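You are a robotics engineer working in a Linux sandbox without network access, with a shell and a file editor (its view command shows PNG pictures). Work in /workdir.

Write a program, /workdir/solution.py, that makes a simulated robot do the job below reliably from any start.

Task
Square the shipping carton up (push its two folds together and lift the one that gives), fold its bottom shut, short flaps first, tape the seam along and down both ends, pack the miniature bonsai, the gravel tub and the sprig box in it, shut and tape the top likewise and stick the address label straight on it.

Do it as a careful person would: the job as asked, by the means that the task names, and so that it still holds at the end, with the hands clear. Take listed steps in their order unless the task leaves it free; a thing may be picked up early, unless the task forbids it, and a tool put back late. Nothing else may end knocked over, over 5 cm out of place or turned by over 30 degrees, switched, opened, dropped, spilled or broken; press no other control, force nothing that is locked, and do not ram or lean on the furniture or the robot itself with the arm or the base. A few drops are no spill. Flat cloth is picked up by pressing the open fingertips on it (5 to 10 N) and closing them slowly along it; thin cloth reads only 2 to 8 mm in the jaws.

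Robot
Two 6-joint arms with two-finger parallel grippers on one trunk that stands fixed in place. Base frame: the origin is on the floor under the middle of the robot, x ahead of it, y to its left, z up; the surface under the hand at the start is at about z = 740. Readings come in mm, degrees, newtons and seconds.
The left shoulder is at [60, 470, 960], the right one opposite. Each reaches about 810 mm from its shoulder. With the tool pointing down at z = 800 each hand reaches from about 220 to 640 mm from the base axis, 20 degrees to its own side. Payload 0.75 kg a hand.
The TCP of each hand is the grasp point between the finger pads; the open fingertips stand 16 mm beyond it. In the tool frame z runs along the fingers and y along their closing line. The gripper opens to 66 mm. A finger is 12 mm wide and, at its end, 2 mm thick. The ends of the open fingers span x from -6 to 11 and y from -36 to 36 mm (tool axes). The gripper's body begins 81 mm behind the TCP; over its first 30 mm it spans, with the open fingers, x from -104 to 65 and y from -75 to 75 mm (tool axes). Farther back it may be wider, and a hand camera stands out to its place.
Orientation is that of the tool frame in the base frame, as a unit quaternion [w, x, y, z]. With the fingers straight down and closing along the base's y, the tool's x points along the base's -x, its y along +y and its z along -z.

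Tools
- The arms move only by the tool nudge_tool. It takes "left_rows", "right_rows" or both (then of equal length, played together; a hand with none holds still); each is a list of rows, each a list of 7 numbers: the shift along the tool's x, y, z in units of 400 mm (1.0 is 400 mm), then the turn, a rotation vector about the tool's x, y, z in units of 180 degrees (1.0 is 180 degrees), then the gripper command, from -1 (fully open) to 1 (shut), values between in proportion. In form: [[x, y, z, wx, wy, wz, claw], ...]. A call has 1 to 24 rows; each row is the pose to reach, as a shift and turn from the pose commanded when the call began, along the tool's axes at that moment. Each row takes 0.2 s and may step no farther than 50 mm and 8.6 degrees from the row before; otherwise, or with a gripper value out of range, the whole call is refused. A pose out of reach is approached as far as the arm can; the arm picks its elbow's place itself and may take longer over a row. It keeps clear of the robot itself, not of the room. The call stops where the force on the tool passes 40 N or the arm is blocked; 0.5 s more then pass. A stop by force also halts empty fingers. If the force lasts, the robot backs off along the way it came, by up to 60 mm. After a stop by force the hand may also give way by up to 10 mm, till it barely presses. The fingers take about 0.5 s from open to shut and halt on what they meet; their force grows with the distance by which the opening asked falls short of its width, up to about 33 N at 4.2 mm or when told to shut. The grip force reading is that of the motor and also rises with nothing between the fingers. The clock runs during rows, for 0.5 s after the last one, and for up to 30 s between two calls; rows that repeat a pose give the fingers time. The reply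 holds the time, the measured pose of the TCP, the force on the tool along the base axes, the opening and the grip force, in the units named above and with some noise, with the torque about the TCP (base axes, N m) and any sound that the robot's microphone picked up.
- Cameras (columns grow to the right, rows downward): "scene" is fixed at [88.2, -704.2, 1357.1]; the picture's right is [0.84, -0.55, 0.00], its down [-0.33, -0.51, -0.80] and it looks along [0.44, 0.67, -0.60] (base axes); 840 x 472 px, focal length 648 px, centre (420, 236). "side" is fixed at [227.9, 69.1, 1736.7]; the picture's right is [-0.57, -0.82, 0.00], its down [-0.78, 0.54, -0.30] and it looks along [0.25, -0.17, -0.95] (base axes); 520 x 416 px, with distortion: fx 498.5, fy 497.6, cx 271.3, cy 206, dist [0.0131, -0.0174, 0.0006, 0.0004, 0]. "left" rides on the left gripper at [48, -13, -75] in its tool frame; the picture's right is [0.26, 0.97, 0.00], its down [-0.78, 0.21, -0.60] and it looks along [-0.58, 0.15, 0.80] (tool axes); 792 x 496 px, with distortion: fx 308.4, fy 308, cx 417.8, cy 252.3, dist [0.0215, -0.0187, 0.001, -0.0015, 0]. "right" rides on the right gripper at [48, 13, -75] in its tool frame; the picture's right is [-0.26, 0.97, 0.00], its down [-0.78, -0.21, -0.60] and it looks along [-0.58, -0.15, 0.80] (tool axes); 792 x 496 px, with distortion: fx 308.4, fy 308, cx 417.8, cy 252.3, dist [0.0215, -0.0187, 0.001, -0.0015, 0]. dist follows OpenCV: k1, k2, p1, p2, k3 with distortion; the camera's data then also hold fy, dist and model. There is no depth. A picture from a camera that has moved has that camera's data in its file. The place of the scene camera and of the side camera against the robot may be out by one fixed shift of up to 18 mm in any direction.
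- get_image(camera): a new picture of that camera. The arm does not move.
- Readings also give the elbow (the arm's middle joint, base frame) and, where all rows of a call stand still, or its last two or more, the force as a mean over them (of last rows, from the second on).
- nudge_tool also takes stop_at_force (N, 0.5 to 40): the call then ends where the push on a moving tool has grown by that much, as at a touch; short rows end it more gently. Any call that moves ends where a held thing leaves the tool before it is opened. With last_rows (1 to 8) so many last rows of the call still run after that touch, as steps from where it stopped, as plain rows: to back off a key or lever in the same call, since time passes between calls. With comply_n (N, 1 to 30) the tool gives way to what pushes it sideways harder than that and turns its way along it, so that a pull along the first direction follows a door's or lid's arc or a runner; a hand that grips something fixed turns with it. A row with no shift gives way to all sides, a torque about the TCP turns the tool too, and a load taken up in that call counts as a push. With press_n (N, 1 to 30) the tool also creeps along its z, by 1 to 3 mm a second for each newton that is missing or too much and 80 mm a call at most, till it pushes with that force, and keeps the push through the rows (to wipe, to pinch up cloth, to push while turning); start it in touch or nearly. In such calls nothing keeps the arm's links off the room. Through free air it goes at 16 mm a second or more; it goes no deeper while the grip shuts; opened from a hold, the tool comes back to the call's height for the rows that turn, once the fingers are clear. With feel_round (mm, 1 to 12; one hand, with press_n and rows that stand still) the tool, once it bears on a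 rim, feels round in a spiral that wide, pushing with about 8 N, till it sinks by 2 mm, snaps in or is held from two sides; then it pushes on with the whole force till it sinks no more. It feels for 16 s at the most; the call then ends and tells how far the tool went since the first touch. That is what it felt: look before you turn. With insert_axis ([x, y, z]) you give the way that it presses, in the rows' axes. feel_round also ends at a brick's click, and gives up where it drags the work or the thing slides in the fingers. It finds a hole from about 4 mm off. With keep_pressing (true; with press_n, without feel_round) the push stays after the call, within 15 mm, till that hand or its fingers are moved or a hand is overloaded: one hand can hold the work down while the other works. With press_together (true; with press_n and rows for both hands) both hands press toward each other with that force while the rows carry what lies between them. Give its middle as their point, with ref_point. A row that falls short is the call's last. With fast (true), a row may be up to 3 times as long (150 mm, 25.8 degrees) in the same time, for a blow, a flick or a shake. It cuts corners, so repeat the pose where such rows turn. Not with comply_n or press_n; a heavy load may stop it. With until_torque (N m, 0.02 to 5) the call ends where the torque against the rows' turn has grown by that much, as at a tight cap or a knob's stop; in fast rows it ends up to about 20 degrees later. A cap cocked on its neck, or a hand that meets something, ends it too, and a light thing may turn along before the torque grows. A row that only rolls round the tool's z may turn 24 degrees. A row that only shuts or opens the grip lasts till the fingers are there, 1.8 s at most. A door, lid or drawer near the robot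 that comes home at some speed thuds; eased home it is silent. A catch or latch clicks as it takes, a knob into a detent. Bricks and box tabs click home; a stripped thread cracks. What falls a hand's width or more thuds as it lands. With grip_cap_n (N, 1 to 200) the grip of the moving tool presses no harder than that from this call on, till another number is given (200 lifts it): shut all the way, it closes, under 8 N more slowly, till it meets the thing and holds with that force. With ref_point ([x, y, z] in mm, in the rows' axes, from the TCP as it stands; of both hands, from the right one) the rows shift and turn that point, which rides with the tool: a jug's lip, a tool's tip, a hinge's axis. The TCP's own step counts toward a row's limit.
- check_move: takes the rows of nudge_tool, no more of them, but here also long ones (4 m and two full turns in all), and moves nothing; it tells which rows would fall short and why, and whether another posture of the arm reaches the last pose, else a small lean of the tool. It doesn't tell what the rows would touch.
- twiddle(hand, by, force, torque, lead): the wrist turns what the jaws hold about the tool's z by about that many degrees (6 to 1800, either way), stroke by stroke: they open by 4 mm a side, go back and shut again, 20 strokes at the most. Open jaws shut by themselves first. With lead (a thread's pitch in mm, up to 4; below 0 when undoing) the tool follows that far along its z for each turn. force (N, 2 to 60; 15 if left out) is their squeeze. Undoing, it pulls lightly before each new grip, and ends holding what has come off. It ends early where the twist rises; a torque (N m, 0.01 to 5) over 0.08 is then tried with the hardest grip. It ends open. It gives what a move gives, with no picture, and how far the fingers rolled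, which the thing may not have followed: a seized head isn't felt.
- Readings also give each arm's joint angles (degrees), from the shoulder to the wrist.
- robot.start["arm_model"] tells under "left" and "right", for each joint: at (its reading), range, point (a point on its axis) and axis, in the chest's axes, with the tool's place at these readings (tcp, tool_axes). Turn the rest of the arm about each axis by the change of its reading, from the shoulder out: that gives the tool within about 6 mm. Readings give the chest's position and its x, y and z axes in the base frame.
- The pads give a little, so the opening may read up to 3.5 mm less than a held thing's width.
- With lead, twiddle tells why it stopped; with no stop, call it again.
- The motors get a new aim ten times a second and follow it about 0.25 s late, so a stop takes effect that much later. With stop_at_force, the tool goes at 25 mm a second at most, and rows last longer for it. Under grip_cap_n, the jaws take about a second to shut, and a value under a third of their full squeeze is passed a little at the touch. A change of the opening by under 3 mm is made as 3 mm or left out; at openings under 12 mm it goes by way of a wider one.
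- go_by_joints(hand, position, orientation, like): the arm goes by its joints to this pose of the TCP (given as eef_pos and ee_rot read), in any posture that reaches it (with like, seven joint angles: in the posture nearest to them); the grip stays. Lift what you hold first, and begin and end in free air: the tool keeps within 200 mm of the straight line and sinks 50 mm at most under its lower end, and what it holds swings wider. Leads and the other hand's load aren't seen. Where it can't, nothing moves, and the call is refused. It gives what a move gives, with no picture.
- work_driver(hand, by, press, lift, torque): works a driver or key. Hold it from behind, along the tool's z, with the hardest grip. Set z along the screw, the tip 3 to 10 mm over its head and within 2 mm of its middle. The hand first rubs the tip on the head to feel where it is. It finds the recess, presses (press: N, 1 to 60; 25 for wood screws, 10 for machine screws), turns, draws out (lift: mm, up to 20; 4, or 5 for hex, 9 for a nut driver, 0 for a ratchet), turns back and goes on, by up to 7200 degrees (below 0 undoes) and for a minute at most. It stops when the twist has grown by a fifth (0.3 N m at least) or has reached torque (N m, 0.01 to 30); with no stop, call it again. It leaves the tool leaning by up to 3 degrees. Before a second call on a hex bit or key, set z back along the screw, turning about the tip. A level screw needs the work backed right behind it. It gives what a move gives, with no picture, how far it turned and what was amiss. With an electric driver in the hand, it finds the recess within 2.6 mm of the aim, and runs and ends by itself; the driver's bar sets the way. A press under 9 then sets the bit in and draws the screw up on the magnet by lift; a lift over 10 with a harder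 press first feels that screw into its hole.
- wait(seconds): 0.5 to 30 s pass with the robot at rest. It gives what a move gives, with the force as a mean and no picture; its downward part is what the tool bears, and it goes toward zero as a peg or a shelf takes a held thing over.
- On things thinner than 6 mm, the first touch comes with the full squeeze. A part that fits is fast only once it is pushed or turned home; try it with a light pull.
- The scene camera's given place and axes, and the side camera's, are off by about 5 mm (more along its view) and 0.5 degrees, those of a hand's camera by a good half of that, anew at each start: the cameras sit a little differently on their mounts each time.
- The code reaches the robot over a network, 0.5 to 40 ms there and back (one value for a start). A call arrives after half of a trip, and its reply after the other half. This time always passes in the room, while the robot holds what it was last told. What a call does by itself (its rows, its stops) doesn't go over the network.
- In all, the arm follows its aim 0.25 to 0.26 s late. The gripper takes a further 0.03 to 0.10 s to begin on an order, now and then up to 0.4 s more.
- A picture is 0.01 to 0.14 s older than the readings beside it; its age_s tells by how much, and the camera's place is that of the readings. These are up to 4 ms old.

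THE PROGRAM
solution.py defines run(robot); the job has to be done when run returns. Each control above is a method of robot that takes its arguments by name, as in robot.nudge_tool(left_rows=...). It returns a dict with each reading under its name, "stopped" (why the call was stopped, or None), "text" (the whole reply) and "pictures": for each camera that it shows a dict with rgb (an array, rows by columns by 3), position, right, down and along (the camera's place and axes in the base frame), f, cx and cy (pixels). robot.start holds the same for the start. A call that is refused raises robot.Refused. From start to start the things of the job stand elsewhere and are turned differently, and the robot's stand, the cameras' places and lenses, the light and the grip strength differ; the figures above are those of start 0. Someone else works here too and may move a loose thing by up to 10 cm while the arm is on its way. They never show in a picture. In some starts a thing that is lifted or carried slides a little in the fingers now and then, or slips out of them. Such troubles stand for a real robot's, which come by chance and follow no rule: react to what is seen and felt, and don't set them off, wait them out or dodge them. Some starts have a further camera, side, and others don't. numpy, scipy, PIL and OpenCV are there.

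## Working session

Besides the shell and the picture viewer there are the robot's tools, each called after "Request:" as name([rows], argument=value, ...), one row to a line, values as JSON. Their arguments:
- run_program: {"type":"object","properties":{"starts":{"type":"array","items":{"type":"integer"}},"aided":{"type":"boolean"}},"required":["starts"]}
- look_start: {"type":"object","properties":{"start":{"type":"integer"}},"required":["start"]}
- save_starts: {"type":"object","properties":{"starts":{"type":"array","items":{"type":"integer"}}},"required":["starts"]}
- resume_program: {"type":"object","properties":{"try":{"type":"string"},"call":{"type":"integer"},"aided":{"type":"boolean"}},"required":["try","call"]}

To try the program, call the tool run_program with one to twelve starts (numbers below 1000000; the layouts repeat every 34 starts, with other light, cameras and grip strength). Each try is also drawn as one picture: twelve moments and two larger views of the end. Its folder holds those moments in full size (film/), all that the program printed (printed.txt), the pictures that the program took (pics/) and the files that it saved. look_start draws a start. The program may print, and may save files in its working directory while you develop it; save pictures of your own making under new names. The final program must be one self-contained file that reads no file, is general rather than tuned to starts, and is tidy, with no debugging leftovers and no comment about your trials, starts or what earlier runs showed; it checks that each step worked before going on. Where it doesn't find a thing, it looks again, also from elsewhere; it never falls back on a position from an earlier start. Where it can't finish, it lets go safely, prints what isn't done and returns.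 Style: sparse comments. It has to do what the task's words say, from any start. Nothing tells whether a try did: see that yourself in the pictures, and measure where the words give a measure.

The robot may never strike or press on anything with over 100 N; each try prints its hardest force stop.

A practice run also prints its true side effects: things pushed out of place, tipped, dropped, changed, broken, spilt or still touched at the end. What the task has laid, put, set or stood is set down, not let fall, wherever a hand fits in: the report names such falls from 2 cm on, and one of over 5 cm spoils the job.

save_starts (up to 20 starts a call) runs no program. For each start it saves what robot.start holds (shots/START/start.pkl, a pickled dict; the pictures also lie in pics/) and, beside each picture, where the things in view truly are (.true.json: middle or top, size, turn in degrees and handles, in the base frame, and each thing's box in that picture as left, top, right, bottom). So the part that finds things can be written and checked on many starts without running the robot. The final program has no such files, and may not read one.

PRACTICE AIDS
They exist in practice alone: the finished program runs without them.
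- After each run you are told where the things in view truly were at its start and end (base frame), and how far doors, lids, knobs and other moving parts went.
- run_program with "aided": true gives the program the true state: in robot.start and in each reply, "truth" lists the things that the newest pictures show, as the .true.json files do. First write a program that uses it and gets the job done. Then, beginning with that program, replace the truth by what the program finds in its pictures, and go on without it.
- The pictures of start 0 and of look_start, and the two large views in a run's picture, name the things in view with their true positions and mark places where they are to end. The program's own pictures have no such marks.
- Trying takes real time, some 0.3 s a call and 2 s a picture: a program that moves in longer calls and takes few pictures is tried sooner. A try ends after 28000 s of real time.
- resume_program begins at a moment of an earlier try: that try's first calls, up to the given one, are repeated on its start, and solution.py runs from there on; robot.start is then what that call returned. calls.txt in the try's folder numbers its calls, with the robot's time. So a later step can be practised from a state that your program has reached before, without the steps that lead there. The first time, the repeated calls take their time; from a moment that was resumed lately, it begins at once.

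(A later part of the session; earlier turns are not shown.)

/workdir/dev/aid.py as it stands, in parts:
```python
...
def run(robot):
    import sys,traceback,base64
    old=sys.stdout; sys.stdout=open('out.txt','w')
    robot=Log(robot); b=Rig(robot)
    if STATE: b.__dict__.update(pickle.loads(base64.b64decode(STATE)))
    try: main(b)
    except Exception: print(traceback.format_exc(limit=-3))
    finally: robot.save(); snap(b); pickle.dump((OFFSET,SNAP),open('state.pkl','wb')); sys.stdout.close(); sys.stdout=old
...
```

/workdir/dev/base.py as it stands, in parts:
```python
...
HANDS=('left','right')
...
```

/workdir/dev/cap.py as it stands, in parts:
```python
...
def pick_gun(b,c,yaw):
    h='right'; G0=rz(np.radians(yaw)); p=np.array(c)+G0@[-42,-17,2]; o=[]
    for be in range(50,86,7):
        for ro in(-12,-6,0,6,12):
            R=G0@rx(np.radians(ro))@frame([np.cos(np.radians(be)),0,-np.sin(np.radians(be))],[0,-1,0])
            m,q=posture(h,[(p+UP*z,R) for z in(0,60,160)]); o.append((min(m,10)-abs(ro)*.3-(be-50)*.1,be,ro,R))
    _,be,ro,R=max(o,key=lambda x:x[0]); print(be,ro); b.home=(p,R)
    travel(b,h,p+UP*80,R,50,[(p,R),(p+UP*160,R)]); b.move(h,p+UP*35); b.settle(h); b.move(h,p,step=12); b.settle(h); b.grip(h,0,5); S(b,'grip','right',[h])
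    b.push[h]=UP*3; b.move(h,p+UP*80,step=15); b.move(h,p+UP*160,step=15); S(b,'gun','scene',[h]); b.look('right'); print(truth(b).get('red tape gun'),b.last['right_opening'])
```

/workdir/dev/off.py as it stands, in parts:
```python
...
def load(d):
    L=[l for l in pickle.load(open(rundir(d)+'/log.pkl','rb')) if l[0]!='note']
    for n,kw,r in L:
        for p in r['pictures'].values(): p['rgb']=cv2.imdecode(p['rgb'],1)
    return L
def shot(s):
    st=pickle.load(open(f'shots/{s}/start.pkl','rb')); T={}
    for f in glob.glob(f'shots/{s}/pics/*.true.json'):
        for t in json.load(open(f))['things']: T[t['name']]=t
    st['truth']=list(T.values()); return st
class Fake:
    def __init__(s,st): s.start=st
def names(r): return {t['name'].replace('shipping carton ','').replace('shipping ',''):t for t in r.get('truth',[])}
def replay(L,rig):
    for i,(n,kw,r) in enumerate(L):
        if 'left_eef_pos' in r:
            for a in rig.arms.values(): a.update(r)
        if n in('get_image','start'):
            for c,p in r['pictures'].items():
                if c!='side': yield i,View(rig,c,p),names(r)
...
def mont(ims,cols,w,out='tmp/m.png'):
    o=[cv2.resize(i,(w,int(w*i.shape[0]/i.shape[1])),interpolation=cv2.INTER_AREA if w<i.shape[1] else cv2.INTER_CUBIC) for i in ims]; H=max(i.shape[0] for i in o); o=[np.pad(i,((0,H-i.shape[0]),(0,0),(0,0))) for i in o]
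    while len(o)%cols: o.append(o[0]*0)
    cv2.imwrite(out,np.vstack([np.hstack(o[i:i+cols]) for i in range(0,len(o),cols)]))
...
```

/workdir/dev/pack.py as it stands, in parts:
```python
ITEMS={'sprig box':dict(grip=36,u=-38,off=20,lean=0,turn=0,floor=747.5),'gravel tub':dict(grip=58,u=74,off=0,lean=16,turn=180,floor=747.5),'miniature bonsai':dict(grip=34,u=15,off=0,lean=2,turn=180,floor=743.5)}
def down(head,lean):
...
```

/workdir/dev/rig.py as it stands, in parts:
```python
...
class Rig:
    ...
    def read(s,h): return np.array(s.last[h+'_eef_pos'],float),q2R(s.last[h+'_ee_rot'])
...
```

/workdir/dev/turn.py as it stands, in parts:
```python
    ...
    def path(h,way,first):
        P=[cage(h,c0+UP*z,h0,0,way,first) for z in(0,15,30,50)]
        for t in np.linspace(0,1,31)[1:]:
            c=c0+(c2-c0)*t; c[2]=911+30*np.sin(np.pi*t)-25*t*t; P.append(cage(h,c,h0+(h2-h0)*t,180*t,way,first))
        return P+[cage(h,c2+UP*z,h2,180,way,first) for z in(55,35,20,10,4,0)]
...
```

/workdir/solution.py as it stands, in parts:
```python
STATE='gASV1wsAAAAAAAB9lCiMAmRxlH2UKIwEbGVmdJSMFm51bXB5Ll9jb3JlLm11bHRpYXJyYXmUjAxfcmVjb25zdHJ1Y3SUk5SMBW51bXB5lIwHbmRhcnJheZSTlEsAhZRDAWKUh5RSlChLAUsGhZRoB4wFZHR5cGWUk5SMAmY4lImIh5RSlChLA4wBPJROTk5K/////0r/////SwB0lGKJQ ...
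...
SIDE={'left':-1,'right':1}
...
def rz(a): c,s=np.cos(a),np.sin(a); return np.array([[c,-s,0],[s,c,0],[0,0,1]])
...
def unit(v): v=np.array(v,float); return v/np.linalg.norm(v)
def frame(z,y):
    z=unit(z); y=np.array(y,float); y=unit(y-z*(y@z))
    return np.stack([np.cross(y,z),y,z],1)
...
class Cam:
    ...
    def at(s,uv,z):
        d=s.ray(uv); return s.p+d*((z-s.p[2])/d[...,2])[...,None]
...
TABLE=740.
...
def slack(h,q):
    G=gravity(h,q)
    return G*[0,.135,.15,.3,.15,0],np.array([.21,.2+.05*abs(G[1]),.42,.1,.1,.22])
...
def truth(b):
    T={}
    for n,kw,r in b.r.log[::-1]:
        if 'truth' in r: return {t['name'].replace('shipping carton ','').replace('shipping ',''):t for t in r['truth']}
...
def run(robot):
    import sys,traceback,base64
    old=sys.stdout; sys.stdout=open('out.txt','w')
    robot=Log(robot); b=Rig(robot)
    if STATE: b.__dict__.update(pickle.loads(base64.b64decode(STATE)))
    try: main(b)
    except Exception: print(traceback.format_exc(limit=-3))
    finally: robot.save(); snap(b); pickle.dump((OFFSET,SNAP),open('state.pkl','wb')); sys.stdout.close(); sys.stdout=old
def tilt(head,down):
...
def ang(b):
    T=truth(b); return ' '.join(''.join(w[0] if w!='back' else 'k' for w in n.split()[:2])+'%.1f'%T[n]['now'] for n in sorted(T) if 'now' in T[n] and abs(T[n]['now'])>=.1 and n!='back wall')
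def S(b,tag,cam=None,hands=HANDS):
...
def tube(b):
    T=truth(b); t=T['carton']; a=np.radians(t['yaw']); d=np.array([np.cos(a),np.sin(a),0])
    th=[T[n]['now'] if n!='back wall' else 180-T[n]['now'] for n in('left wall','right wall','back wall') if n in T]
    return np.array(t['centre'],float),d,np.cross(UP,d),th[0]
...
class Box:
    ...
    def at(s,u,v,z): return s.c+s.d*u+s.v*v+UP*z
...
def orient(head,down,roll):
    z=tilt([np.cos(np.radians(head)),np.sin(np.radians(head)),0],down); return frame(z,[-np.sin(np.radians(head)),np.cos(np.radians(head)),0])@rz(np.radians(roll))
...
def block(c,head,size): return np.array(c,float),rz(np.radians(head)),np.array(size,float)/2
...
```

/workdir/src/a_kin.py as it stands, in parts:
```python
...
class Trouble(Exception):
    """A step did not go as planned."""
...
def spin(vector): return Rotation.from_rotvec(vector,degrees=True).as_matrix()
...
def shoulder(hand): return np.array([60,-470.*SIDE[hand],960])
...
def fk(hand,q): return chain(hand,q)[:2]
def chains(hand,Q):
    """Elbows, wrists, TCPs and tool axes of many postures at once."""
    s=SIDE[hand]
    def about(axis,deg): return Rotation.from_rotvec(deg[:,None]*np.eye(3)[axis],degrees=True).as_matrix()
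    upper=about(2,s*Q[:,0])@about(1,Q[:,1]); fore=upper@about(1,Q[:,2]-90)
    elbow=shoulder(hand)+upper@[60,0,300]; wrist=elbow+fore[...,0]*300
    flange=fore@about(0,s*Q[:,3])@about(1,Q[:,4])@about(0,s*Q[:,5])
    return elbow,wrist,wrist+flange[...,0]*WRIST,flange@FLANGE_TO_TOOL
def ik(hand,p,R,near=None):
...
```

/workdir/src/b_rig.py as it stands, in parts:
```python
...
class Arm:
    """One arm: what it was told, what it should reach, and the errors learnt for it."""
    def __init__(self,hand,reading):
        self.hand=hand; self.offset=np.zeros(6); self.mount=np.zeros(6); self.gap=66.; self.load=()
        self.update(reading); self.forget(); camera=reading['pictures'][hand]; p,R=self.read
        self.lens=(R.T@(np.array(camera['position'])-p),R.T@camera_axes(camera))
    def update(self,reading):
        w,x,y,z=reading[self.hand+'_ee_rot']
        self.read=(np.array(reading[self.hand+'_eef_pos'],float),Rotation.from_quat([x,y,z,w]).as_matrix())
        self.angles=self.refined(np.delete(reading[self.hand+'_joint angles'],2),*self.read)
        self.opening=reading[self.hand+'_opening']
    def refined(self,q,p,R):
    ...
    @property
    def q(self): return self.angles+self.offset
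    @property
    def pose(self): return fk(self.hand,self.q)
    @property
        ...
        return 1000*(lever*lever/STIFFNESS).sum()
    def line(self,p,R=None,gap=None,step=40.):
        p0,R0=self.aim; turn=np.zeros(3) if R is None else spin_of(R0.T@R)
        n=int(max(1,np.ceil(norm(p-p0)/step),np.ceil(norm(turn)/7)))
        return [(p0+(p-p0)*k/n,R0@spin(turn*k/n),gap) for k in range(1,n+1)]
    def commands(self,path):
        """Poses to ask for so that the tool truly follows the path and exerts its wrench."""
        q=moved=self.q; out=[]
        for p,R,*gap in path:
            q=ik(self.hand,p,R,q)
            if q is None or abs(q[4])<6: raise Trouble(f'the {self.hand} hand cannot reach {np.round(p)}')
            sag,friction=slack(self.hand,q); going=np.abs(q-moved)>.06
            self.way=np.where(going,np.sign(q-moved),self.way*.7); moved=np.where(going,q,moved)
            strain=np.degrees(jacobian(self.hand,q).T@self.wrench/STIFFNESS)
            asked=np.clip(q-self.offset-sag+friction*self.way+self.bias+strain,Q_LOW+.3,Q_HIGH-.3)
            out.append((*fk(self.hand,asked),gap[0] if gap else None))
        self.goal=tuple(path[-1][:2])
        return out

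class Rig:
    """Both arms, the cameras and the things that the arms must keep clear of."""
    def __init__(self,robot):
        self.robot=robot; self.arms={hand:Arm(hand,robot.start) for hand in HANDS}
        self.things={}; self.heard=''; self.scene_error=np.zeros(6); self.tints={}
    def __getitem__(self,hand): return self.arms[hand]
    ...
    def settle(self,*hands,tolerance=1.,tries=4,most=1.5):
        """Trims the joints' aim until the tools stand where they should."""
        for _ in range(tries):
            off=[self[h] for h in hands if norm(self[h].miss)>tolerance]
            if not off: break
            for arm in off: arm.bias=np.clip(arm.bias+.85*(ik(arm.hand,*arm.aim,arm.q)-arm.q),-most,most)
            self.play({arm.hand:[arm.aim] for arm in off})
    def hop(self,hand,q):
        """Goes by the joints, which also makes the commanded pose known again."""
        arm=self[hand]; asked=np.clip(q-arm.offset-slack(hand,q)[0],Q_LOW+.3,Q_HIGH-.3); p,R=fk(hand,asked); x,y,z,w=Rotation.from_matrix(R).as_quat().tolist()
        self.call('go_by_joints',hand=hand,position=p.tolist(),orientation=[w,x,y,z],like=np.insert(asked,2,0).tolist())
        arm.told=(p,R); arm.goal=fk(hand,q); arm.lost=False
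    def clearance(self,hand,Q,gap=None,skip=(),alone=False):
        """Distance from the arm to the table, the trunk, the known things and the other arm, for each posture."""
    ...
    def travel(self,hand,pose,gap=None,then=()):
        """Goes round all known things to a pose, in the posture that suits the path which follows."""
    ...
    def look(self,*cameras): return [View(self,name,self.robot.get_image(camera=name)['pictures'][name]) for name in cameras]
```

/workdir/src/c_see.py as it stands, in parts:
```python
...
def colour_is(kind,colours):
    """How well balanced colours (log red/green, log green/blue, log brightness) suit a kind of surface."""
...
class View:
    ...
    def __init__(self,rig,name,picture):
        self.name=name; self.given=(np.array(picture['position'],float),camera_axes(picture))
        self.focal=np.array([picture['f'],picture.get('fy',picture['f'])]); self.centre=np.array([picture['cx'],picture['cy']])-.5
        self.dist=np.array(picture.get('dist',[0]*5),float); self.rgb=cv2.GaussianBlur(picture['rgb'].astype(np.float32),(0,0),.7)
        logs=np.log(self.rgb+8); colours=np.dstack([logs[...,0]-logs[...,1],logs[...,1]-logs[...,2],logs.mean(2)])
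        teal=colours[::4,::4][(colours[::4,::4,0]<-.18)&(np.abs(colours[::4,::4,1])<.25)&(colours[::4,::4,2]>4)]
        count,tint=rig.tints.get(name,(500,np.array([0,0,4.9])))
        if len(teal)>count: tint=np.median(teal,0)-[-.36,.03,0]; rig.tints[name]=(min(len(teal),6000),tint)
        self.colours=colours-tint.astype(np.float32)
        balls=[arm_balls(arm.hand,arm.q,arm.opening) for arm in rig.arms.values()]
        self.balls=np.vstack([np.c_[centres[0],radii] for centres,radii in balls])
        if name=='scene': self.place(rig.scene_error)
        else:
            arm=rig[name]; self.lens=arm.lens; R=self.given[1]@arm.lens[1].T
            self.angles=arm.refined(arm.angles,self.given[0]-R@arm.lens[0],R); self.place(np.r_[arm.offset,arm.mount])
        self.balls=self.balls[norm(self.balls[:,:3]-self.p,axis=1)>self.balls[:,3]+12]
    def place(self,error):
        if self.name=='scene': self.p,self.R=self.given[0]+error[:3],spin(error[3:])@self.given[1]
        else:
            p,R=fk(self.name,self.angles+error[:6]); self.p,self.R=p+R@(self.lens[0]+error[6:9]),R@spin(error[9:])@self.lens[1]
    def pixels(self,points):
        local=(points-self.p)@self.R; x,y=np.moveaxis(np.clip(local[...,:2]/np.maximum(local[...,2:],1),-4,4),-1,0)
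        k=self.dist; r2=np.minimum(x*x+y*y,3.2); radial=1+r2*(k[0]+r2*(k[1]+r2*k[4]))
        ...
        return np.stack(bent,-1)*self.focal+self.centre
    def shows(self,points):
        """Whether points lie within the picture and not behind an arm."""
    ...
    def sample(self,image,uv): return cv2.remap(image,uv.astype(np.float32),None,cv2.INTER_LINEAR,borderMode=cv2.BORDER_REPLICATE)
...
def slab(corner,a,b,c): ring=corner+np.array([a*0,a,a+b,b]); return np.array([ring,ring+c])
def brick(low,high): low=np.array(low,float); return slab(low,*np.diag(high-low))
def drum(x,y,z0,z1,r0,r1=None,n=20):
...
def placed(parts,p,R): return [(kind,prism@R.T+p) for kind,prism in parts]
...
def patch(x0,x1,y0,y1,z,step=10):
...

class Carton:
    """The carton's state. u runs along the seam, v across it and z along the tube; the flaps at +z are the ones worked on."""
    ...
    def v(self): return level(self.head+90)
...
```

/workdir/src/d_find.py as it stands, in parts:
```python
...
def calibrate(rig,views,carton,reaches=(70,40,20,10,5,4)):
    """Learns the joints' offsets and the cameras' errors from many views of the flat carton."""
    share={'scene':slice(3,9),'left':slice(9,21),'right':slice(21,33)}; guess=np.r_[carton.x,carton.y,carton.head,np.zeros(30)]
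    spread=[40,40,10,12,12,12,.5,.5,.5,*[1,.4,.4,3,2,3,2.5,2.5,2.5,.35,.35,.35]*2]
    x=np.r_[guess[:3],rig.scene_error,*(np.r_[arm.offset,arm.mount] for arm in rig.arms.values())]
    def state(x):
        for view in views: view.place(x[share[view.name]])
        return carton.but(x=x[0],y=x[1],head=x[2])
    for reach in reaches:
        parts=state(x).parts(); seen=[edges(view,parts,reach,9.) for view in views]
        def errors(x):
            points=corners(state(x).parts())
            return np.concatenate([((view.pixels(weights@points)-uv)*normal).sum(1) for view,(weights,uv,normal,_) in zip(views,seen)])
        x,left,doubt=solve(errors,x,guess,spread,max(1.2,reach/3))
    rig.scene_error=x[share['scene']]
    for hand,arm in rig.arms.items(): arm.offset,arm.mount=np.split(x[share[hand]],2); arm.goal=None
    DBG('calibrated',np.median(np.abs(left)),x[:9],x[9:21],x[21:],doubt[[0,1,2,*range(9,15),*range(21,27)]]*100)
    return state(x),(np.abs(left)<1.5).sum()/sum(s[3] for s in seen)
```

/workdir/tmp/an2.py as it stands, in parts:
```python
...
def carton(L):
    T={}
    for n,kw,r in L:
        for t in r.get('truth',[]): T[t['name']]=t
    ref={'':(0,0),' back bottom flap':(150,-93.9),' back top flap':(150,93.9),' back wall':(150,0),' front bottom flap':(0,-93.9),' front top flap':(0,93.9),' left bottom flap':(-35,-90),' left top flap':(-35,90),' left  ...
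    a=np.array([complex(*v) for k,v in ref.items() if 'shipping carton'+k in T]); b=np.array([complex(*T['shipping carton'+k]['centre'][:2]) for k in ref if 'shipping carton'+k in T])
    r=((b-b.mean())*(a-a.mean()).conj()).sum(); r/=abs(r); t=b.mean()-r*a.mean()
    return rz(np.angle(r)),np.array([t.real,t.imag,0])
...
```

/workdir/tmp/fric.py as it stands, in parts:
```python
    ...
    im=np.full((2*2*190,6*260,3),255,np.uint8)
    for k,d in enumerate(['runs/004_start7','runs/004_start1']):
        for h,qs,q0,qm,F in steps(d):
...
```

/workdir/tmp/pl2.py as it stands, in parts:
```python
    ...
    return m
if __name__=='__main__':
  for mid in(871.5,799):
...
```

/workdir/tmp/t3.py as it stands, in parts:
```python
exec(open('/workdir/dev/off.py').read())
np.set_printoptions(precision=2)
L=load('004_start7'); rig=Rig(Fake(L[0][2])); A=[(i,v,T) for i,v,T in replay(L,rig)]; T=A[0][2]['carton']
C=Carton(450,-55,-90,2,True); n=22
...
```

```bash
cd /workdir && python3 - <<'E'
s=open('src/b_rig.py').read()
s=s.replace("self.offset=np.zeros(6); self.mount=np.zeros(6);","self.error=np.zeros(18);")
s=s.replace("def q(self): return self.angles+self.offset","def q(self): return self.angles+self.error[:6]")
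s=s.replace("def pose(self): return fk(self.hand,self.q)","def pose(self): return mounted(self.hand,self.error[12:],*fk(self.hand,self.q))")
s=s.replace("""    def line(self""","""    def solved(self,p,R,near): return ik(self.hand,*mounted(self.hand,-self.error[12:],p,R),near)
    def line(self""")
s=s.replace("q=ik(self.hand,p,R,q)","q=self.solved(p,R,q)").replace("q-self.offset-sag","q-self.error[:6]-sag")
s=s.replace("ik(arm.hand,*arm.aim,arm.q)","arm.solved(*arm.aim,arm.q)").replace("q-arm.offset-","q-arm.error[:6]-")
s=s.replace("arm.goal=fk(hand,q);","arm.goal=mounted(hand,arm.error[12:],*fk(hand,q));")
s=s.replace('''"""One arm: what it was told, what it should reach, and the errors learnt for it."""''','''"""One arm: what it was told, what it should reach, and the errors of its joints, its camera and its stand."""''')
open('src/b_rig.py','w').write(s)
s=open('src/a_kin.py').read()
s=s.replace("def chains(","""def mounted(hand,error,p,R): M=spin(error[3:]); return shoulder(hand)+M@(p-shoulder(hand))+error[:3],M@R
def chains(""")
open('src/a_kin.py','w').write(s)
s=open('src/c_see.py').read()
s=s.replace("self.place(np.r_[arm.offset,arm.mount])","self.place(arm.error)")
s=s.replace("p,R=fk(self.name,self.angles+error[:6]); self.p,self.R=p+R@(self.lens[0]+error[6:9]),R@spin(error[9:])@self.lens[1]","p,R=mounted(self.name,error[12:],*fk(self.name,self.angles+error[:6])); self.p,self.R=p+R@(self.lens[0]+error[6:9]),R@spin(error[9:12])@self.lens[1]")
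open('src/c_see.py','w').write(s)
s=open('src/d_find.py').read()
s=s.replace("'left':slice(9,21),'right':slice(21,33)}; guess=np.r_[carton.x,carton.y,carton.head,np.zeros(30)]","'left':slice(9,27),'right':slice(27,45)}; guess=np.r_[carton.x,carton.y,carton.head,np.zeros(42)]")
s=s.replace("*[1,.4,.4,3,2,3,2.5,2.5,2.5,.35,.35,.35]*2]","*[.7,.25,.25,3,2,3,2.5,2.5,2,.25,.25,.25,3,3,1.5,.2,.2,.01]*2]")
s=s.replace("*(np.r_[arm.offset,arm.mount] for arm in rig.arms.values())]","rig['left'].error,rig['right'].error]")
s=s.replace("arm.offset,arm.mount=np.split(x[share[hand]],2);","arm.error=x[share[hand]];")
s=s.replace("x[:9],x[9:21],x[21:],doubt[[0,1,2,*range(9,15),*range(21,27)]]*100)","x[:9],x[9:27],x[27:])")
open('src/d_find.py','w').write(s)
E
cat > tmp/t4.py <<'E'
exec(open('/workdir/dev/off.py').read())
np.set_printoptions(precision=2)
for run in('004_start7','004_start1'):
  for n in(22,8):
    L=load(run); rig=Rig(Fake(L[0][2])); A=[(i,v,T) for i,v,T in replay(L,rig)]; T=A[0][2]['carton']
    C0=Carton(*T['centre'][:2],T['yaw'],2,True)
    V=[v for i,v,_ in A if i==0 and v.name=='scene']+[v for i,v,_ in A if i and v.name=='left'][:n]+[v for i,v,_ in A if i and v.name=='right'][:n]
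    C,q=calibrate(rig,V,C0); print(n,C.x-C0.x,C.y-C0.y,C.head-C0.head,q); print(rig['left'].error); print(rig['right'].error)
    if n==22: pickle.dump((rig.scene_error,rig['left'].error,rig['right'].error,rig.tints),open(f'tmp/cal{run[-1]}.pkl','wb'))
for s in range(34):
    T=names(shot(s)); print(s,*[(n,t['centre'],t['size'],t['yaw']) for n,t in T.items() if not any(k in n for k in('flap','wall','carton','bonsai','tub','sprig','label','gun','inside'))][:2]) if s%4==0 else 0
E
python3 tmp/t4.py 2>&1 | grep -v Warn
```

```text
22 3.3305258216915945 6.666624273251429 0.4228137591583305 0.9597741707833451
[ 0.05  0.06  0.13 -2.06  0.22 -0.29  1.59 -1.76 -0.23  0.1   0.08  0.01  0.34 -0.03  0.82  0.1  -0.03 -0.  ]
[-0.78 -0.06  0.04  4.09 -2.03  2.25 -4.16  0.08  2.34 -0.04 -0.22  0.01  0.27 -0.37 -1.23  0.04 -0.09 -0.  ]
8 2.893177911562077 6.846499400104605 0.30370462656033226 0.9605704697986577
[ 0.1   0.08  0.1  -2.09  0.24 -0.33  1.72 -1.68 -0.67  0.09  0.07  0.01  0.19  0.42  0.25  0.07 -0.02 -0.  ]
[-0.81 -0.02  0.03  4.08 -2.05  2.34 -4.17  0.22  1.36 -0.06 -0.17  0.01  0.47 -0.86 -0.56  0.1   0.06 -0.  ]
22 2.1639068215559405 2.1130292587183135 0.03504065823510416 0.9645922746781116
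[-0.17  0.03 -0.3  -0.16  0.26  4.41  0.61 -2.26 -0.05 -0.04 -0.33 -0.01 -0.32 -1.3  -0.27  0.16 -0.07  0.  ]
[-0.09  0.16  0.11  0.52 -0.96  0.36 -2.73 -3.54  0.61  0.12 -0.2   0.03  0.34  0.91 -1.58 -0.01 -0.28 -0.  ]
8 1.666547647925654 3.2857031536031513 -0.09817792196818687 0.9551056338028169
[-0.17  0.01 -0.18 -0.21  0.24  4.27  0.15 -2.09 -0.68 -0.04 -0.24 -0.01 -0.49 -0.66 -0.38  0.07  0.02  0.  ]
[-0.05  0.05  0.13  0.52 -0.98  0.53 -2.51 -3.45  0.55  0.1  -0.14  0.03  0.6   0.18 -0.95  0.02 -0.1  -0.  ]
0
4
8 ('medium roof', [660.0, 835.0, 749.0], [47.0, 47.0, 19.0], -90.0)
12
16
20 ('leaflet', [701.0, -170.0, 873.0], [420.0, 193.0, 265.0], -94.0)
24 ('medium roof', [660.0, 885.0, 749.0], [47.0, 47.0, 19.0], -90.0) ('large roof', [750.0, 795.0, 751.0], [58.0, 58.0, 21.0], -90.0)
28
32
```

```bash
cd /workdir
cat > tmp/t5.py <<'E'
exec(open('/workdir/dev/off.py').read())
cal=pickle.load(open('tmp/cal7.pkl','rb')); ims=[]
def rig_of(L):
    rig=Rig(Fake(dict(L[0][2],pictures=shot(7)['pictures']))); s0=Rig(Fake(shot(7)))
    for h in HANDS: rig[h].lens=s0[h].lens
    rig.scene_error,rig['left'].error,rig['right'].error,rig.tints=cal; return rig
if __name__=='__main__':
  for run,want in(('069',('left',)),('073',('right','left')),('074',('left',)),('075',('left',))):
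    L=load(run); A=[(i,v,T) for i,v,T in replay(L,rig_of(L)) if v.name in want and i]; print(run,[(i,v.name) for i,v,_ in A])
    ims+=[np.clip(v.rgb,0,255).astype(np.uint8)[...,::-1].copy() for i,v,_ in A[:3]]
  mont(ims[:12],4,440)
E
python3 tmp/t5.py
```

```text
069 [(11, 'left'), (19, 'left'), (22, 'left'), (29, 'left'), (31, 'left'), (35, 'left'), (39, 'left'), (43, 'left'), (49, 'left'), (56, 'left'), (58, 'left'), (62, 'left'), (68, 'left'), (74, 'left'), (80, 'left'), (83, 'left'), (85, 'left'), (89, 'left')]
073 [(11, 'left'), (43, 'right'), (47, 'right'), (51, 'right'), (57, 'left'), (58, 'right'), (113, 'left')]
074 [(5, 'left')]
075 [(4, 'left'), (8, 'left'), (11, 'left'), (14, 'left'), (17, 'left'), (20, 'left'), (23, 'left'), (26, 'left')]
```

View /workdir/tmp/m.png

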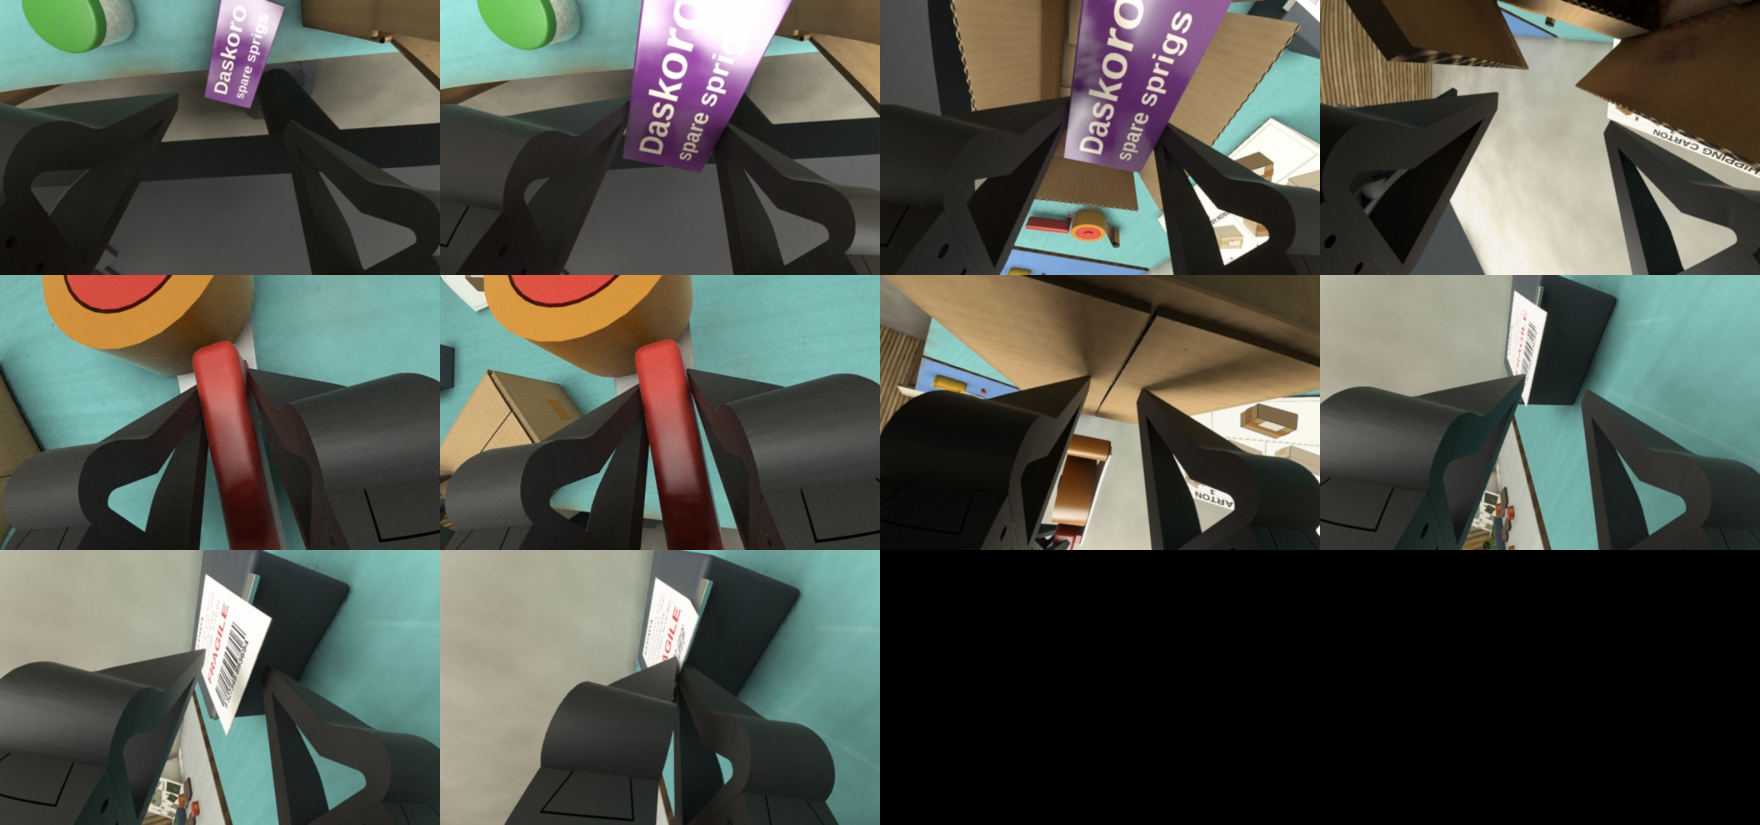

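```bash
cd /workdir && cat >> src/d_find.py <<'E'
def disc(x,y,z,r): return np.array([p for p in patch(x-r,x+r,y-r,y+r,z,7) if np.hypot(p[0]-x,p[1]-y)<=r])
BOARD=slab(np.array([-210,-96,0.]),np.array([420,0,0.]),np.array([0,96,265.]),np.array([0,2,0.]))
SHAPES={
 'sprig box':([('purple',brick((-45,-25,0),(45,25,35)))],[('purple',patch(-42,42,-22,22,34,7)),('purple',patch(-42,42,-22,22,12,14))],range(-90,90,10)),
 'gravel tub':([('solid',drum(0,0,0,52,25)),('green',drum(0,0,52,62,26))],[('green',disc(0,0,60,24)),('solid',disc(0,0,12,17))],[0]),
 'bonsai':([('solid',drum(0,0,0,30,22,27)),('',drum(0,0,40,84,27))],[('red',np.vstack([disc(0,0,z,15) for z in(54,72)])),('solid',disc(0,0,12,20))],[0]),
 'tape gun':([('red',brick((-153,-28,12),(-22,-6,46))),('card',drum(41,10,5,53,55)),('red',drum(41,10,52,53.5,37))],[('red',patch(-148,-28,-24,-10,42,7)),('red',disc(41,10,54,28))],range(-40,61,4)),
 'label':([('white',brick((-38,-57,74.5),(38,57,75))),('',brick((-60,-33,0),(60,85,74)))],[('white',patch(-35,35,-54,54,75)),('solid',patch(-50,50,-25,75,36,20)),('dark',np.vstack([patch(x,x,-20,75,72,5) for x in(-50,50)]))],range(-140,-39,5)),
 'leaflet':([('white',BOARD)],[('white',np.array([(x,-96+96*t,265*t) for x in range(-200,201,20) for t in(.02,.3,.6,.95)])),('table',patch(-200,200,-112,-112,0,20))],range(-130,-49,5))}
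BOUNDS={'sprig box':((-45,-25,0),(45,25,35)),'gravel tub':((-26,-26,0),(26,26,62)),'bonsai':((-29,-29,0),(29,29,88)),'tape gun':((-154,-63,0),(156,65,58)),
 'label':((-60,-57,0),(60,85,77)),'leaflet':((-210,-97,0),(210,97,265))}
ITEMS=('sprig box','gravel tub','bonsai')
def spot(place,z=0.): return np.array([place[0],place[1],TABLE+z])
def note(rig,name,place,margin=0.):
    low,high=np.array(BOUNDS[name],float); rig.places[name]=np.array(place,float)
    rig.things[name]=block(spot(place)+rz(place[2])@(low+high)/2,place[2],high-low+2*margin)
def locate(views,name,near=None):
    """The place (x, y, heading) of a thing on the table, or None."""
    parts,marks,heads=SHAPES[name]; low,high=((200,-650),(900,550)) if near is None else(near[:2]-130,near[:2]+130)
    guess,votes=search(views,marks,low,high,heads,8 if name=='leaflet' else 5)
    place,share,doubt=fit(views,lambda x:placed(parts,spot(x),rz(x[2])),guess,(10,10,8),(12,6,4),5.)
    DBG('locate',name,guess,votes*100,place,share*100,doubt,TRUE(name))
    return place if votes>.25 else None
def vantages(rig,hand,target,distances,downs=(85,68,50)):
    """Postures, clear of everything, from which a hand's camera sees the target above its fingertips."""
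    sight=frame(np.array([-.32,-.1*SIDE[hand],.95]),np.array([0,1.,0])); Q=[]
    for distance,down,head,roll in product(distances,downs,range(0,360,30),range(0,360,30)):
        R=orient(head,down,roll); q=ik(hand,target-R[:,2]*distance-R@sight.T@rig[hand].lens[0],R@sight.T)
        if q is not None and (q>Q_LOW+12).all() and (q<Q_HIGH-12).all() and q[4]>22 and q[2]>25: Q.append(q)
    return np.array(Q)[rig.clearance(hand,np.array(Q),66)>40] if Q else np.zeros((0,6))
def effort(Q,q): return norm((Q-q)*[2,2,1.5,1,1,.6],axis=-1)
def look_from(rig,hand,q): rig.travel(hand,fk(hand,q),None if len(rig[hand].load) else 66); return rig.look(hand)
def look_at(rig,hand,target,others=(),distances=(260,330)):
    """A hand camera's view of the target, from another side than the other views."""
    Q=vantages(rig,hand,target,distances)
    if not len(Q): return []
    p,R=chains(hand,Q)[2:]; rays=unit(p+R@rig[hand].lens[0]-target); apart=np.min([np.full(len(Q),.7),*(norm(rays-unit(view.p-target),axis=1) for view in others)],0)
    return look_from(rig,hand,Q[(300*apart-effort(Q,rig[hand].q)+60*rays[:,2]).argmax()])
def rest(rig,hand): rig.travel(hand,(np.array([290,-400.*SIDE[hand],1030]),orient(0,80)))
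def front_edge(views):
    """The table's near edge as the coefficients of x over y."""
    X,Y=np.meshgrid(np.arange(170,420,4.),np.arange(-400,451,20.)); points=np.dstack([X,Y,X*0+TABLE])
    votes=sum(np.clip(view.votes('table',points)[0]+view.votes('card',points)[0]+view.shows(points),-1,1)-view.shows(points)*colour_is('dark',view.sample(view.colours,view.pixels(points)))*2 for view in views)
    rise=cv2.filter2D(np.clip(votes,-1,1),-1,np.r_[-np.ones(8),0,np.ones(8)][None]); rows=rise.max(1)>10; x,y=X[0,rise.argmax(1)][rows],Y[rows,0]
    if len(x)<5: raise Trouble("the table's edge was not seen")
    lines=[(slope,np.median(x-slope*y)) for slope in np.arange(-.3,.3,.01)]
    return np.array(min(lines,key=lambda line:np.median(np.abs(np.polyval(line,y)-x))))
def survey(rig):
    views=rig.look('scene',*HANDS); flat=Carton(0,0,0,2,True); rig.things['leaflet']=block((720,-180,870),0,(260,700,280))
    rig.things['low things']=block((500,0,TABLE),0,(500,1200,180))
    for hand in HANDS: rest(rig,hand)
    views=views[1:]+rig.look('scene'); (flat.x,flat.y,flat.head),votes=search(views,flat.marks(),(280,-340),(640,120),range(-130,-29,5),8)
    if votes<.3: raise Trouble('the flat carton was not found')
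    views=views[2:]
    for hand in HANDS:
        Q=np.vstack([vantages(rig,hand,flat.at(u,v,10),(250,340)) for u,v in((-30,-70),(-30,70),(75,0),(180,-70),(180,70))]); chosen=[Q[effort(Q,rig[hand].q).argmin()]]
        Q=Q[(np.abs(Q[:,3])<75)&(np.abs(Q[:,5]-chosen[0][5])<130)]
        for _ in range(7): chosen.append(Q[np.min([effort(Q,q) for q in chosen],0).argmax()])
        while chosen: views+=look_from(rig,hand,chosen.pop(effort(np.array(chosen),rig[hand].q).argmin()))
        rest(rig,hand)
    rig.carton,share=calibrate(rig,views,flat); DBG('share',share*100,TRUE('carton'))
    if share<.75: raise Trouble('the views of the flat carton do not agree')
    for hand,x,y in(('left',330,200),('left',520,200),('left',400,380),('right',480,-450)): views+=look_at(rig,hand,np.array([x,y,TABLE]),distances=(330,400))
    for name in SHAPES:
        place=locate(views,name)
        if place is not None: note(rig,name,place)
    rig.edge=front_edge(views); del rig.things['low things']; DBG('edge',rig.edge*[100,1])
E
cat > src/y_run.py <<'E'

#: The job
STEPS=(('find the things',survey),)
def run(robot):
    rig=Rig(robot)
    for number,(name,step) in enumerate(STEPS):
        if DBG_SKIP(rig,number): continue
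        try: step(rig)
        except Trouble as trouble:
            DBG_TRACE()
            print('Trouble:',trouble); return
E
sed -i "s/self.things={}; self.heard=''/self.things={}; self.places={}; self.carton=None; self.edge=None; self.heard=''/" src/b_rig.py
cat > dev/hook.py <<'E'

# ---- dev hooks ----
import sys,pickle,io,base64,traceback
class Log:
    def __init__(s,robot): s.r=robot; s.start=robot.start; s.Refused=robot.Refused; s.log=[('start',{},robot.start)]; s.truth={}; s.take(robot.start)
    def take(s,r):
        if 'truth' in r: s.now={t['name'].replace('shipping carton ','').replace('shipping ',''):t for t in r['truth']}; s.truth.update(s.now)
    def __getattr__(s,n):
        def f(**kw):
            r=getattr(s.r,n)(**kw); s.take(r); s.log.append((n,kw,dict(r,pictures={c:dict(p,rgb=cv2.imencode('.jpg',p['rgb'],[1,96])[1]) for c,p in r.get('pictures',{}).items()}))); return r
        return f
    now={}
class Pk(pickle.Pickler):
    def persistent_id(s,o):
        if isinstance(o,type) and o.__module__==Rig.__module__: return o.__name__
        if isinstance(o,Log): return 'ROBOT'
class Un(pickle.Unpickler):
    def persistent_load(s,n): return globals()[n]
SNAP={}; ROBOT=None; RIG=None
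def ncall(): return OFFSET+len(ROBOT.log)-1
def fmt(x):
    if isinstance(x,Carton): return '<%.0f,%.0f,%.1f s%.1f%s %s>'%(x.x,x.y,x.head,x.shear,'L'*x.lying+'B'*x.closed_below,fmt(np.array([x.left,x.right,x.front,x.back])))
    if isinstance(x,dict): return ' '.join(f'{k}={fmt(v)}' for k,v in x.items())
    if isinstance(x,(np.ndarray,list,tuple)): return ','.join(fmt(v) for v in x)
    if isinstance(x,(float,np.floating)): return ('%.1f'%x).replace('-0.0','0').replace('.0','') if abs(x)<20 else '%.0f'%x
    return str(x)
def DBG(*a): print(ncall(),*map(fmt,a))
def DBG_TRACE(): print(*[l.strip().split(', ')[-1][3:]+':'+l.split('line ')[1].split(',')[0] for l in traceback.format_exc().split('\n') if l.strip().startswith('File')][1:])
def TRUE(name='carton'):
    T=ROBOT.now
    if name!='carton':
        t=next((t for n,t in T.items() if name in n and 'feeder' not in n),None); return '|T '+(fmt(t['centre'])+' y%.0f t%s'%(t['yaw'],t.get('tilt')) if t else '-')
    c=T.get('carton'); k=T.get('back wall'); o='|T '
    if c: o+=fmt((np.array(c['centre'][:2])+k['centre'][:2])/2 if k and c['centre'][2]>760 else c['centre'][:2])+' y%.0f t%s '%(c['yaw'],c['tilt'])
    return o+' '.join(''.join(w[0] if w!='back' else 'k' for w in n.split()[:2])+'%.0f'%T[n]['now'] for n in sorted(T) if 'now' in T[n] and abs(T[n]['now'])>=1 and n not in('back wall','right wall') and('wall' in n or 'flap' in n) and not(n.split()[1]=='bottom' and 'left top flap' in T and RIG.carton and RIG.carton.closed_below))
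def MISS(*hands): return ' '.join(h[0]+':'+fmt(RIG[h].miss) for h in hands or HANDS)
def DBG_SKIP(rig,number):
    global RIG; RIG=rig
    if number<FIRST: return True
    if number==FIRST and STATE:
        vars(rig).update(vars(Un(io.BytesIO(base64.b64decode(STATE))).load()))
    f=io.BytesIO(); Pk(f).dump(rig); SNAP[number]=(ncall(),f.getvalue())
    if number>LAST: raise SystemExit
    print(f'== {number} {STEPS[number][0]} #{ncall()}')
real_run=run
def run(robot):
    global ROBOT
    old=sys.stdout; sys.stdout=open('out.txt','w'); ROBOT=Log(robot)
    try:
        real_run(ROBOT); f=io.BytesIO(); Pk(f).dump(RIG); SNAP.setdefault(len(STEPS),(ncall(),f.getvalue()))
    except SystemExit: pass
    except Exception: print(traceback.format_exc(limit=-3))
    finally:
        n,kw,r=ROBOT.log[0]; ROBOT.log[0]=(n,kw,dict(r,pictures={c:dict(p,rgb=cv2.imencode('.jpg',p['rgb'],[1,96])[1]) for c,p in r.get('pictures',{}).items()}))
        pickle.dump(ROBOT.log,open('log.pkl','wb')); pickle.dump(SNAP,open('state.pkl','wb')); print('end',ncall(),ROBOT.log[-1][2].get('t')); sys.stdout.close(); sys.stdout=old
E
cat > bd <<'E'
#!/usr/bin/env python3
# bd [last step] [run first-step]   builds the dev solution
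import sys,glob,pickle,base64,os
os.chdir('/workdir'); a=sys.argv[1:]; last=int(a[0]) if a else 99; st=''; off=first=0
if len(a)>1:
    d=sorted(glob.glob(f'runs/{a[1]}*'))[0]; first=int(a[2]); off,raw=pickle.load(open(d+'/state.pkl','rb'))[first]; st=base64.b64encode(raw).decode(); print('resume',os.path.basename(d),'call',off)
src=''.join(open(x).read() for x in sorted(glob.glob('src/[a-y]_*.py')))+f'\nSTATE={st!r}; OFFSET={off}; FIRST={first}; LAST={last}\n'+open('dev/hook.py').read()
compile(src,'solution.py','exec'); open('solution.py','w').write(src)
E
chmod +x bd; ./bd
cat > dev/dry2.py <<'E'
# kinematic dry run with perfect vision: python3 dev/dry2.py starts... [-v]
import sys,os,time,io,contextlib,traceback
args=[a for a in sys.argv[1:] if a[0]!='-']; VERB='-v' in sys.argv
exec(open('/workdir/dev/off.py').read())
class Mock:
    class Refused(Exception): pass
    def __init__(s,st): s.start=st; s.st=dict(st,stopped=None,text=''); s.n=s.pics=0; s.t=0; s.q={h:np.delete(st[h+'_joint angles'],2) for h in HANDS}; s.cmd={h:fk(h,s.q[h]) for h in HANDS}; [s.put(h,s.q[h]) for h in HANDS]
    def put(s,h,q):
        s.q[h]=q; p,R=fk(h,q+slack(h,q)[0]); x,y,z,w=Rotation.from_matrix(R).as_quat(); s.st.update({h+'_eef_pos':p,h+'_ee_rot':[w,x,y,z],h+'_joint angles':np.insert(q+slack(h,q)[0],2,0)})
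    def out(s): s.n+=1; return dict(s.st,pictures={})
    def nudge_tool(s,**kw):
        for h in HANDS:
            rows=kw.get(h+'_rows')
            if not rows: continue
            assert len(rows)<=24
            p0,R0=s.cmd[h]; q=s.q[h]
            for r in rows:
                p,R=p0+R0@np.array(r[:3])*400,R0@spin(np.array(r[3:6])*180); q=ik(h,p,R,q)
                if q is None or (q<Q_LOW-3).any() or (q>Q_HIGH+3).any(): raise Trouble(f'MOCK unreachable {h} {p} {q}')
            s.cmd[h]=(p,R); s.put(h,q); s.st[h+'_opening']=33*(1-r[6]); n=len(rows)
        s.t+=.2*n+.5; return s.out()
    def get_image(s,camera): s.pics+=1; return dict(pictures={camera:None})
    def go_by_joints(s,hand,position,orientation,like):
        q=np.delete(like,2); s.cmd[hand]=fk(hand,q); s.put(hand,q); return s.out()
    def wait(s,seconds): s.t+=seconds; return s.out()
class View:
    def __init__(s,rig,name,picture):
        s.name=name; s.p=np.array([88,-704,1357.]) if name=='scene' else rig[name].pose[0]+rig[name].pose[1]@rig[name].lens[0]
def fit(views,shape,guess,spread,*a,**k): shape(np.array(guess,float)); return np.array(guess,float),1.,np.zeros(len(guess))
def search(views,marks,low,high,heads,cell=5): t=TT['carton']; return np.array([*t['centre'][:2],t['yaw']]),1.
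def calibrate(rig,views,carton): return carton,1.
def front_edge(views): return np.array([0,310. if START%34 in(8,31) else 250.])
def locate(views,name,near=None,**k):
    if near is not None: return np.array(near,float)
    t=next((t for n,t in TT.items() if name in n and 'feeder' not in n),None)
    return np.array([*t['centre'][:2],t['yaw']]) if t else np.array({'leaflet':[701,-170,-94.],'tape gun':[480,-450,8.]}[name])
def TRUE(*a): return ''
def MISS(*a): return ''
def DBG(*a):
    if VERB: print('  ',*a)
def DBG_SKIP(rig,n):
    if VERB: print('==',n,STEPS[n][0],rig.robot.n)
    global RIG,STEP; RIG=rig; STEP=n
def DBG_TRACE(): print(*[l.strip().split(', ')[-1][3:]+':'+l.split('line ')[1].split(',')[0] for l in traceback.format_exc().split('\n') if l.strip().startswith('File')][1:],end=' '); print(sys.exc_info()[1]); raise SystemExit
if os.path.exists('dev/dry_more.py'): exec(open('dev/dry_more.py').read())
for START in [s for a in args for s in(range(*map(int,a.split(':'))) if ':' in a else[int(a)])]:
    st=shot(START); TT=names(st); m=Mock(st); t=time.time(); print(START,end=': ')
    try: run(m); print('ok',m.n,'calls',m.pics,'pics %.0f s, cpu %.0f'%(m.t,time.time()-t))
    except SystemExit: pass
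E
python3 dev/dry2.py 0:4 2>&1 | tail; python3 - <<'E'
exec(open('/workdir/dev/off.py').read())
for s in range(34):
    T=names(shot(s)); m=[n for n in('carton','miniature bonsai','gravel tub','sprig box','address label','red tape gun','leaflet') if n not in T]
    if m!=['leaflet']: print(s,m,T.get('leaflet',{}).get('centre'),T.get('leaflet',{}).get('yaw'))
E
```

```text
0: survey:79 look_from:52 travel:147 the left hand cannot reach [331. -68. 911.]
1: survey:79 look_from:52 travel:147 the left hand cannot reach [ 267. -106.  947.]
2: ok 32 calls 24 pics 89 s, cpu 1
3: ok 29 calls 24 pics 77 s, cpu 1
0 ['red tape gun', 'leaflet'] None None
1 ['red tape gun', 'leaflet'] None None
2 ['red tape gun', 'leaflet'] None None
3 ['red tape gun', 'leaflet'] None None
4 ['red tape gun', 'leaflet'] None None
5 ['red tape gun', 'leaflet'] None None
6 ['red tape gun', 'leaflet'] None None
8 ['red tape gun', 'leaflet'] None None
9 ['red tape gun', 'leaflet'] None None
10 ['red tape gun', 'leaflet'] None None
11 ['red tape gun', 'leaflet'] None None
12 ['red tape gun', 'leaflet'] None None
14 ['red tape gun', 'leaflet'] None None
15 ['red tape gun', 'leaflet'] None None
16 ['red tape gun', 'leaflet'] None None
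17 ['red tape gun', 'leaflet'] None None
18 ['red tape gun', 'leaflet'] None None
19 ['red tape gun', 'leaflet'] None None
20 ['red tape gun'] [701.0, -170.0, 873.0] -94.0
21 ['red tape gun', 'leaflet'] None None
22 ['red tape gun'] [720.0, -235.0, 873.0] -95.0
23 ['red tape gun', 'leaflet'] None None
24 ['red tape gun', 'leaflet'] None None
25 ['red tape gun', 'leaflet'] None None
26 ['red tape gun', 'leaflet'] None None
27 ['red tape gun', 'leaflet'] None None
28 ['red tape gun', 'leaflet'] None None
29 ['red tape gun', 'leaflet'] None None
30 ['red tape gun', 'leaflet'] None None
31 ['red tape gun', 'leaflet'] None None
32 ['carton', 'red tape gun', 'leaflet'] None None
33 ['carton', 'red tape gun', 'leaflet'] None None
```

```bash
cd /workdir && python3 - <<'E'
exec(open('/workdir/dev/off.py').read())
from collections import Counter
c=Counter()
for s in range(34):
    for n in names(shot(s)):
        if not any(k in n for k in('flap','wall','roof')): c[n]+=1
print(c)
print([(s,t['centre'][:2],t['yaw']) for s in range(34) for n,t in names(shot(s)).items() if 'gun' in n])
E
sed -i 's/return np.array(Q)\[rig.clearance(hand,np.array(Q),66)>40\] if Q else np.zeros((0,6))/Q=np.array(Q).reshape(-1,6)\n    return Q[(rig.clearance(hand,Q,66)>40)\&(norm(chains(hand,Q)[1]-shoulder(hand),axis=1)<578)] if len(Q) else Q/' src/d_find.py
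```

```text
Counter({'miniature bonsai': 34, 'inside': 34, 'gravel tub': 34, 'sprig box': 34, 'address label': 34, 'carton': 32, 'label feeder': 25, 'red tape gun': 2, 'leaflet': 2, 'pagoda plinth': 1})
[(7, [464.0, -456.0], 10.0), (13, [586.0, -394.0], 0.0)]
```

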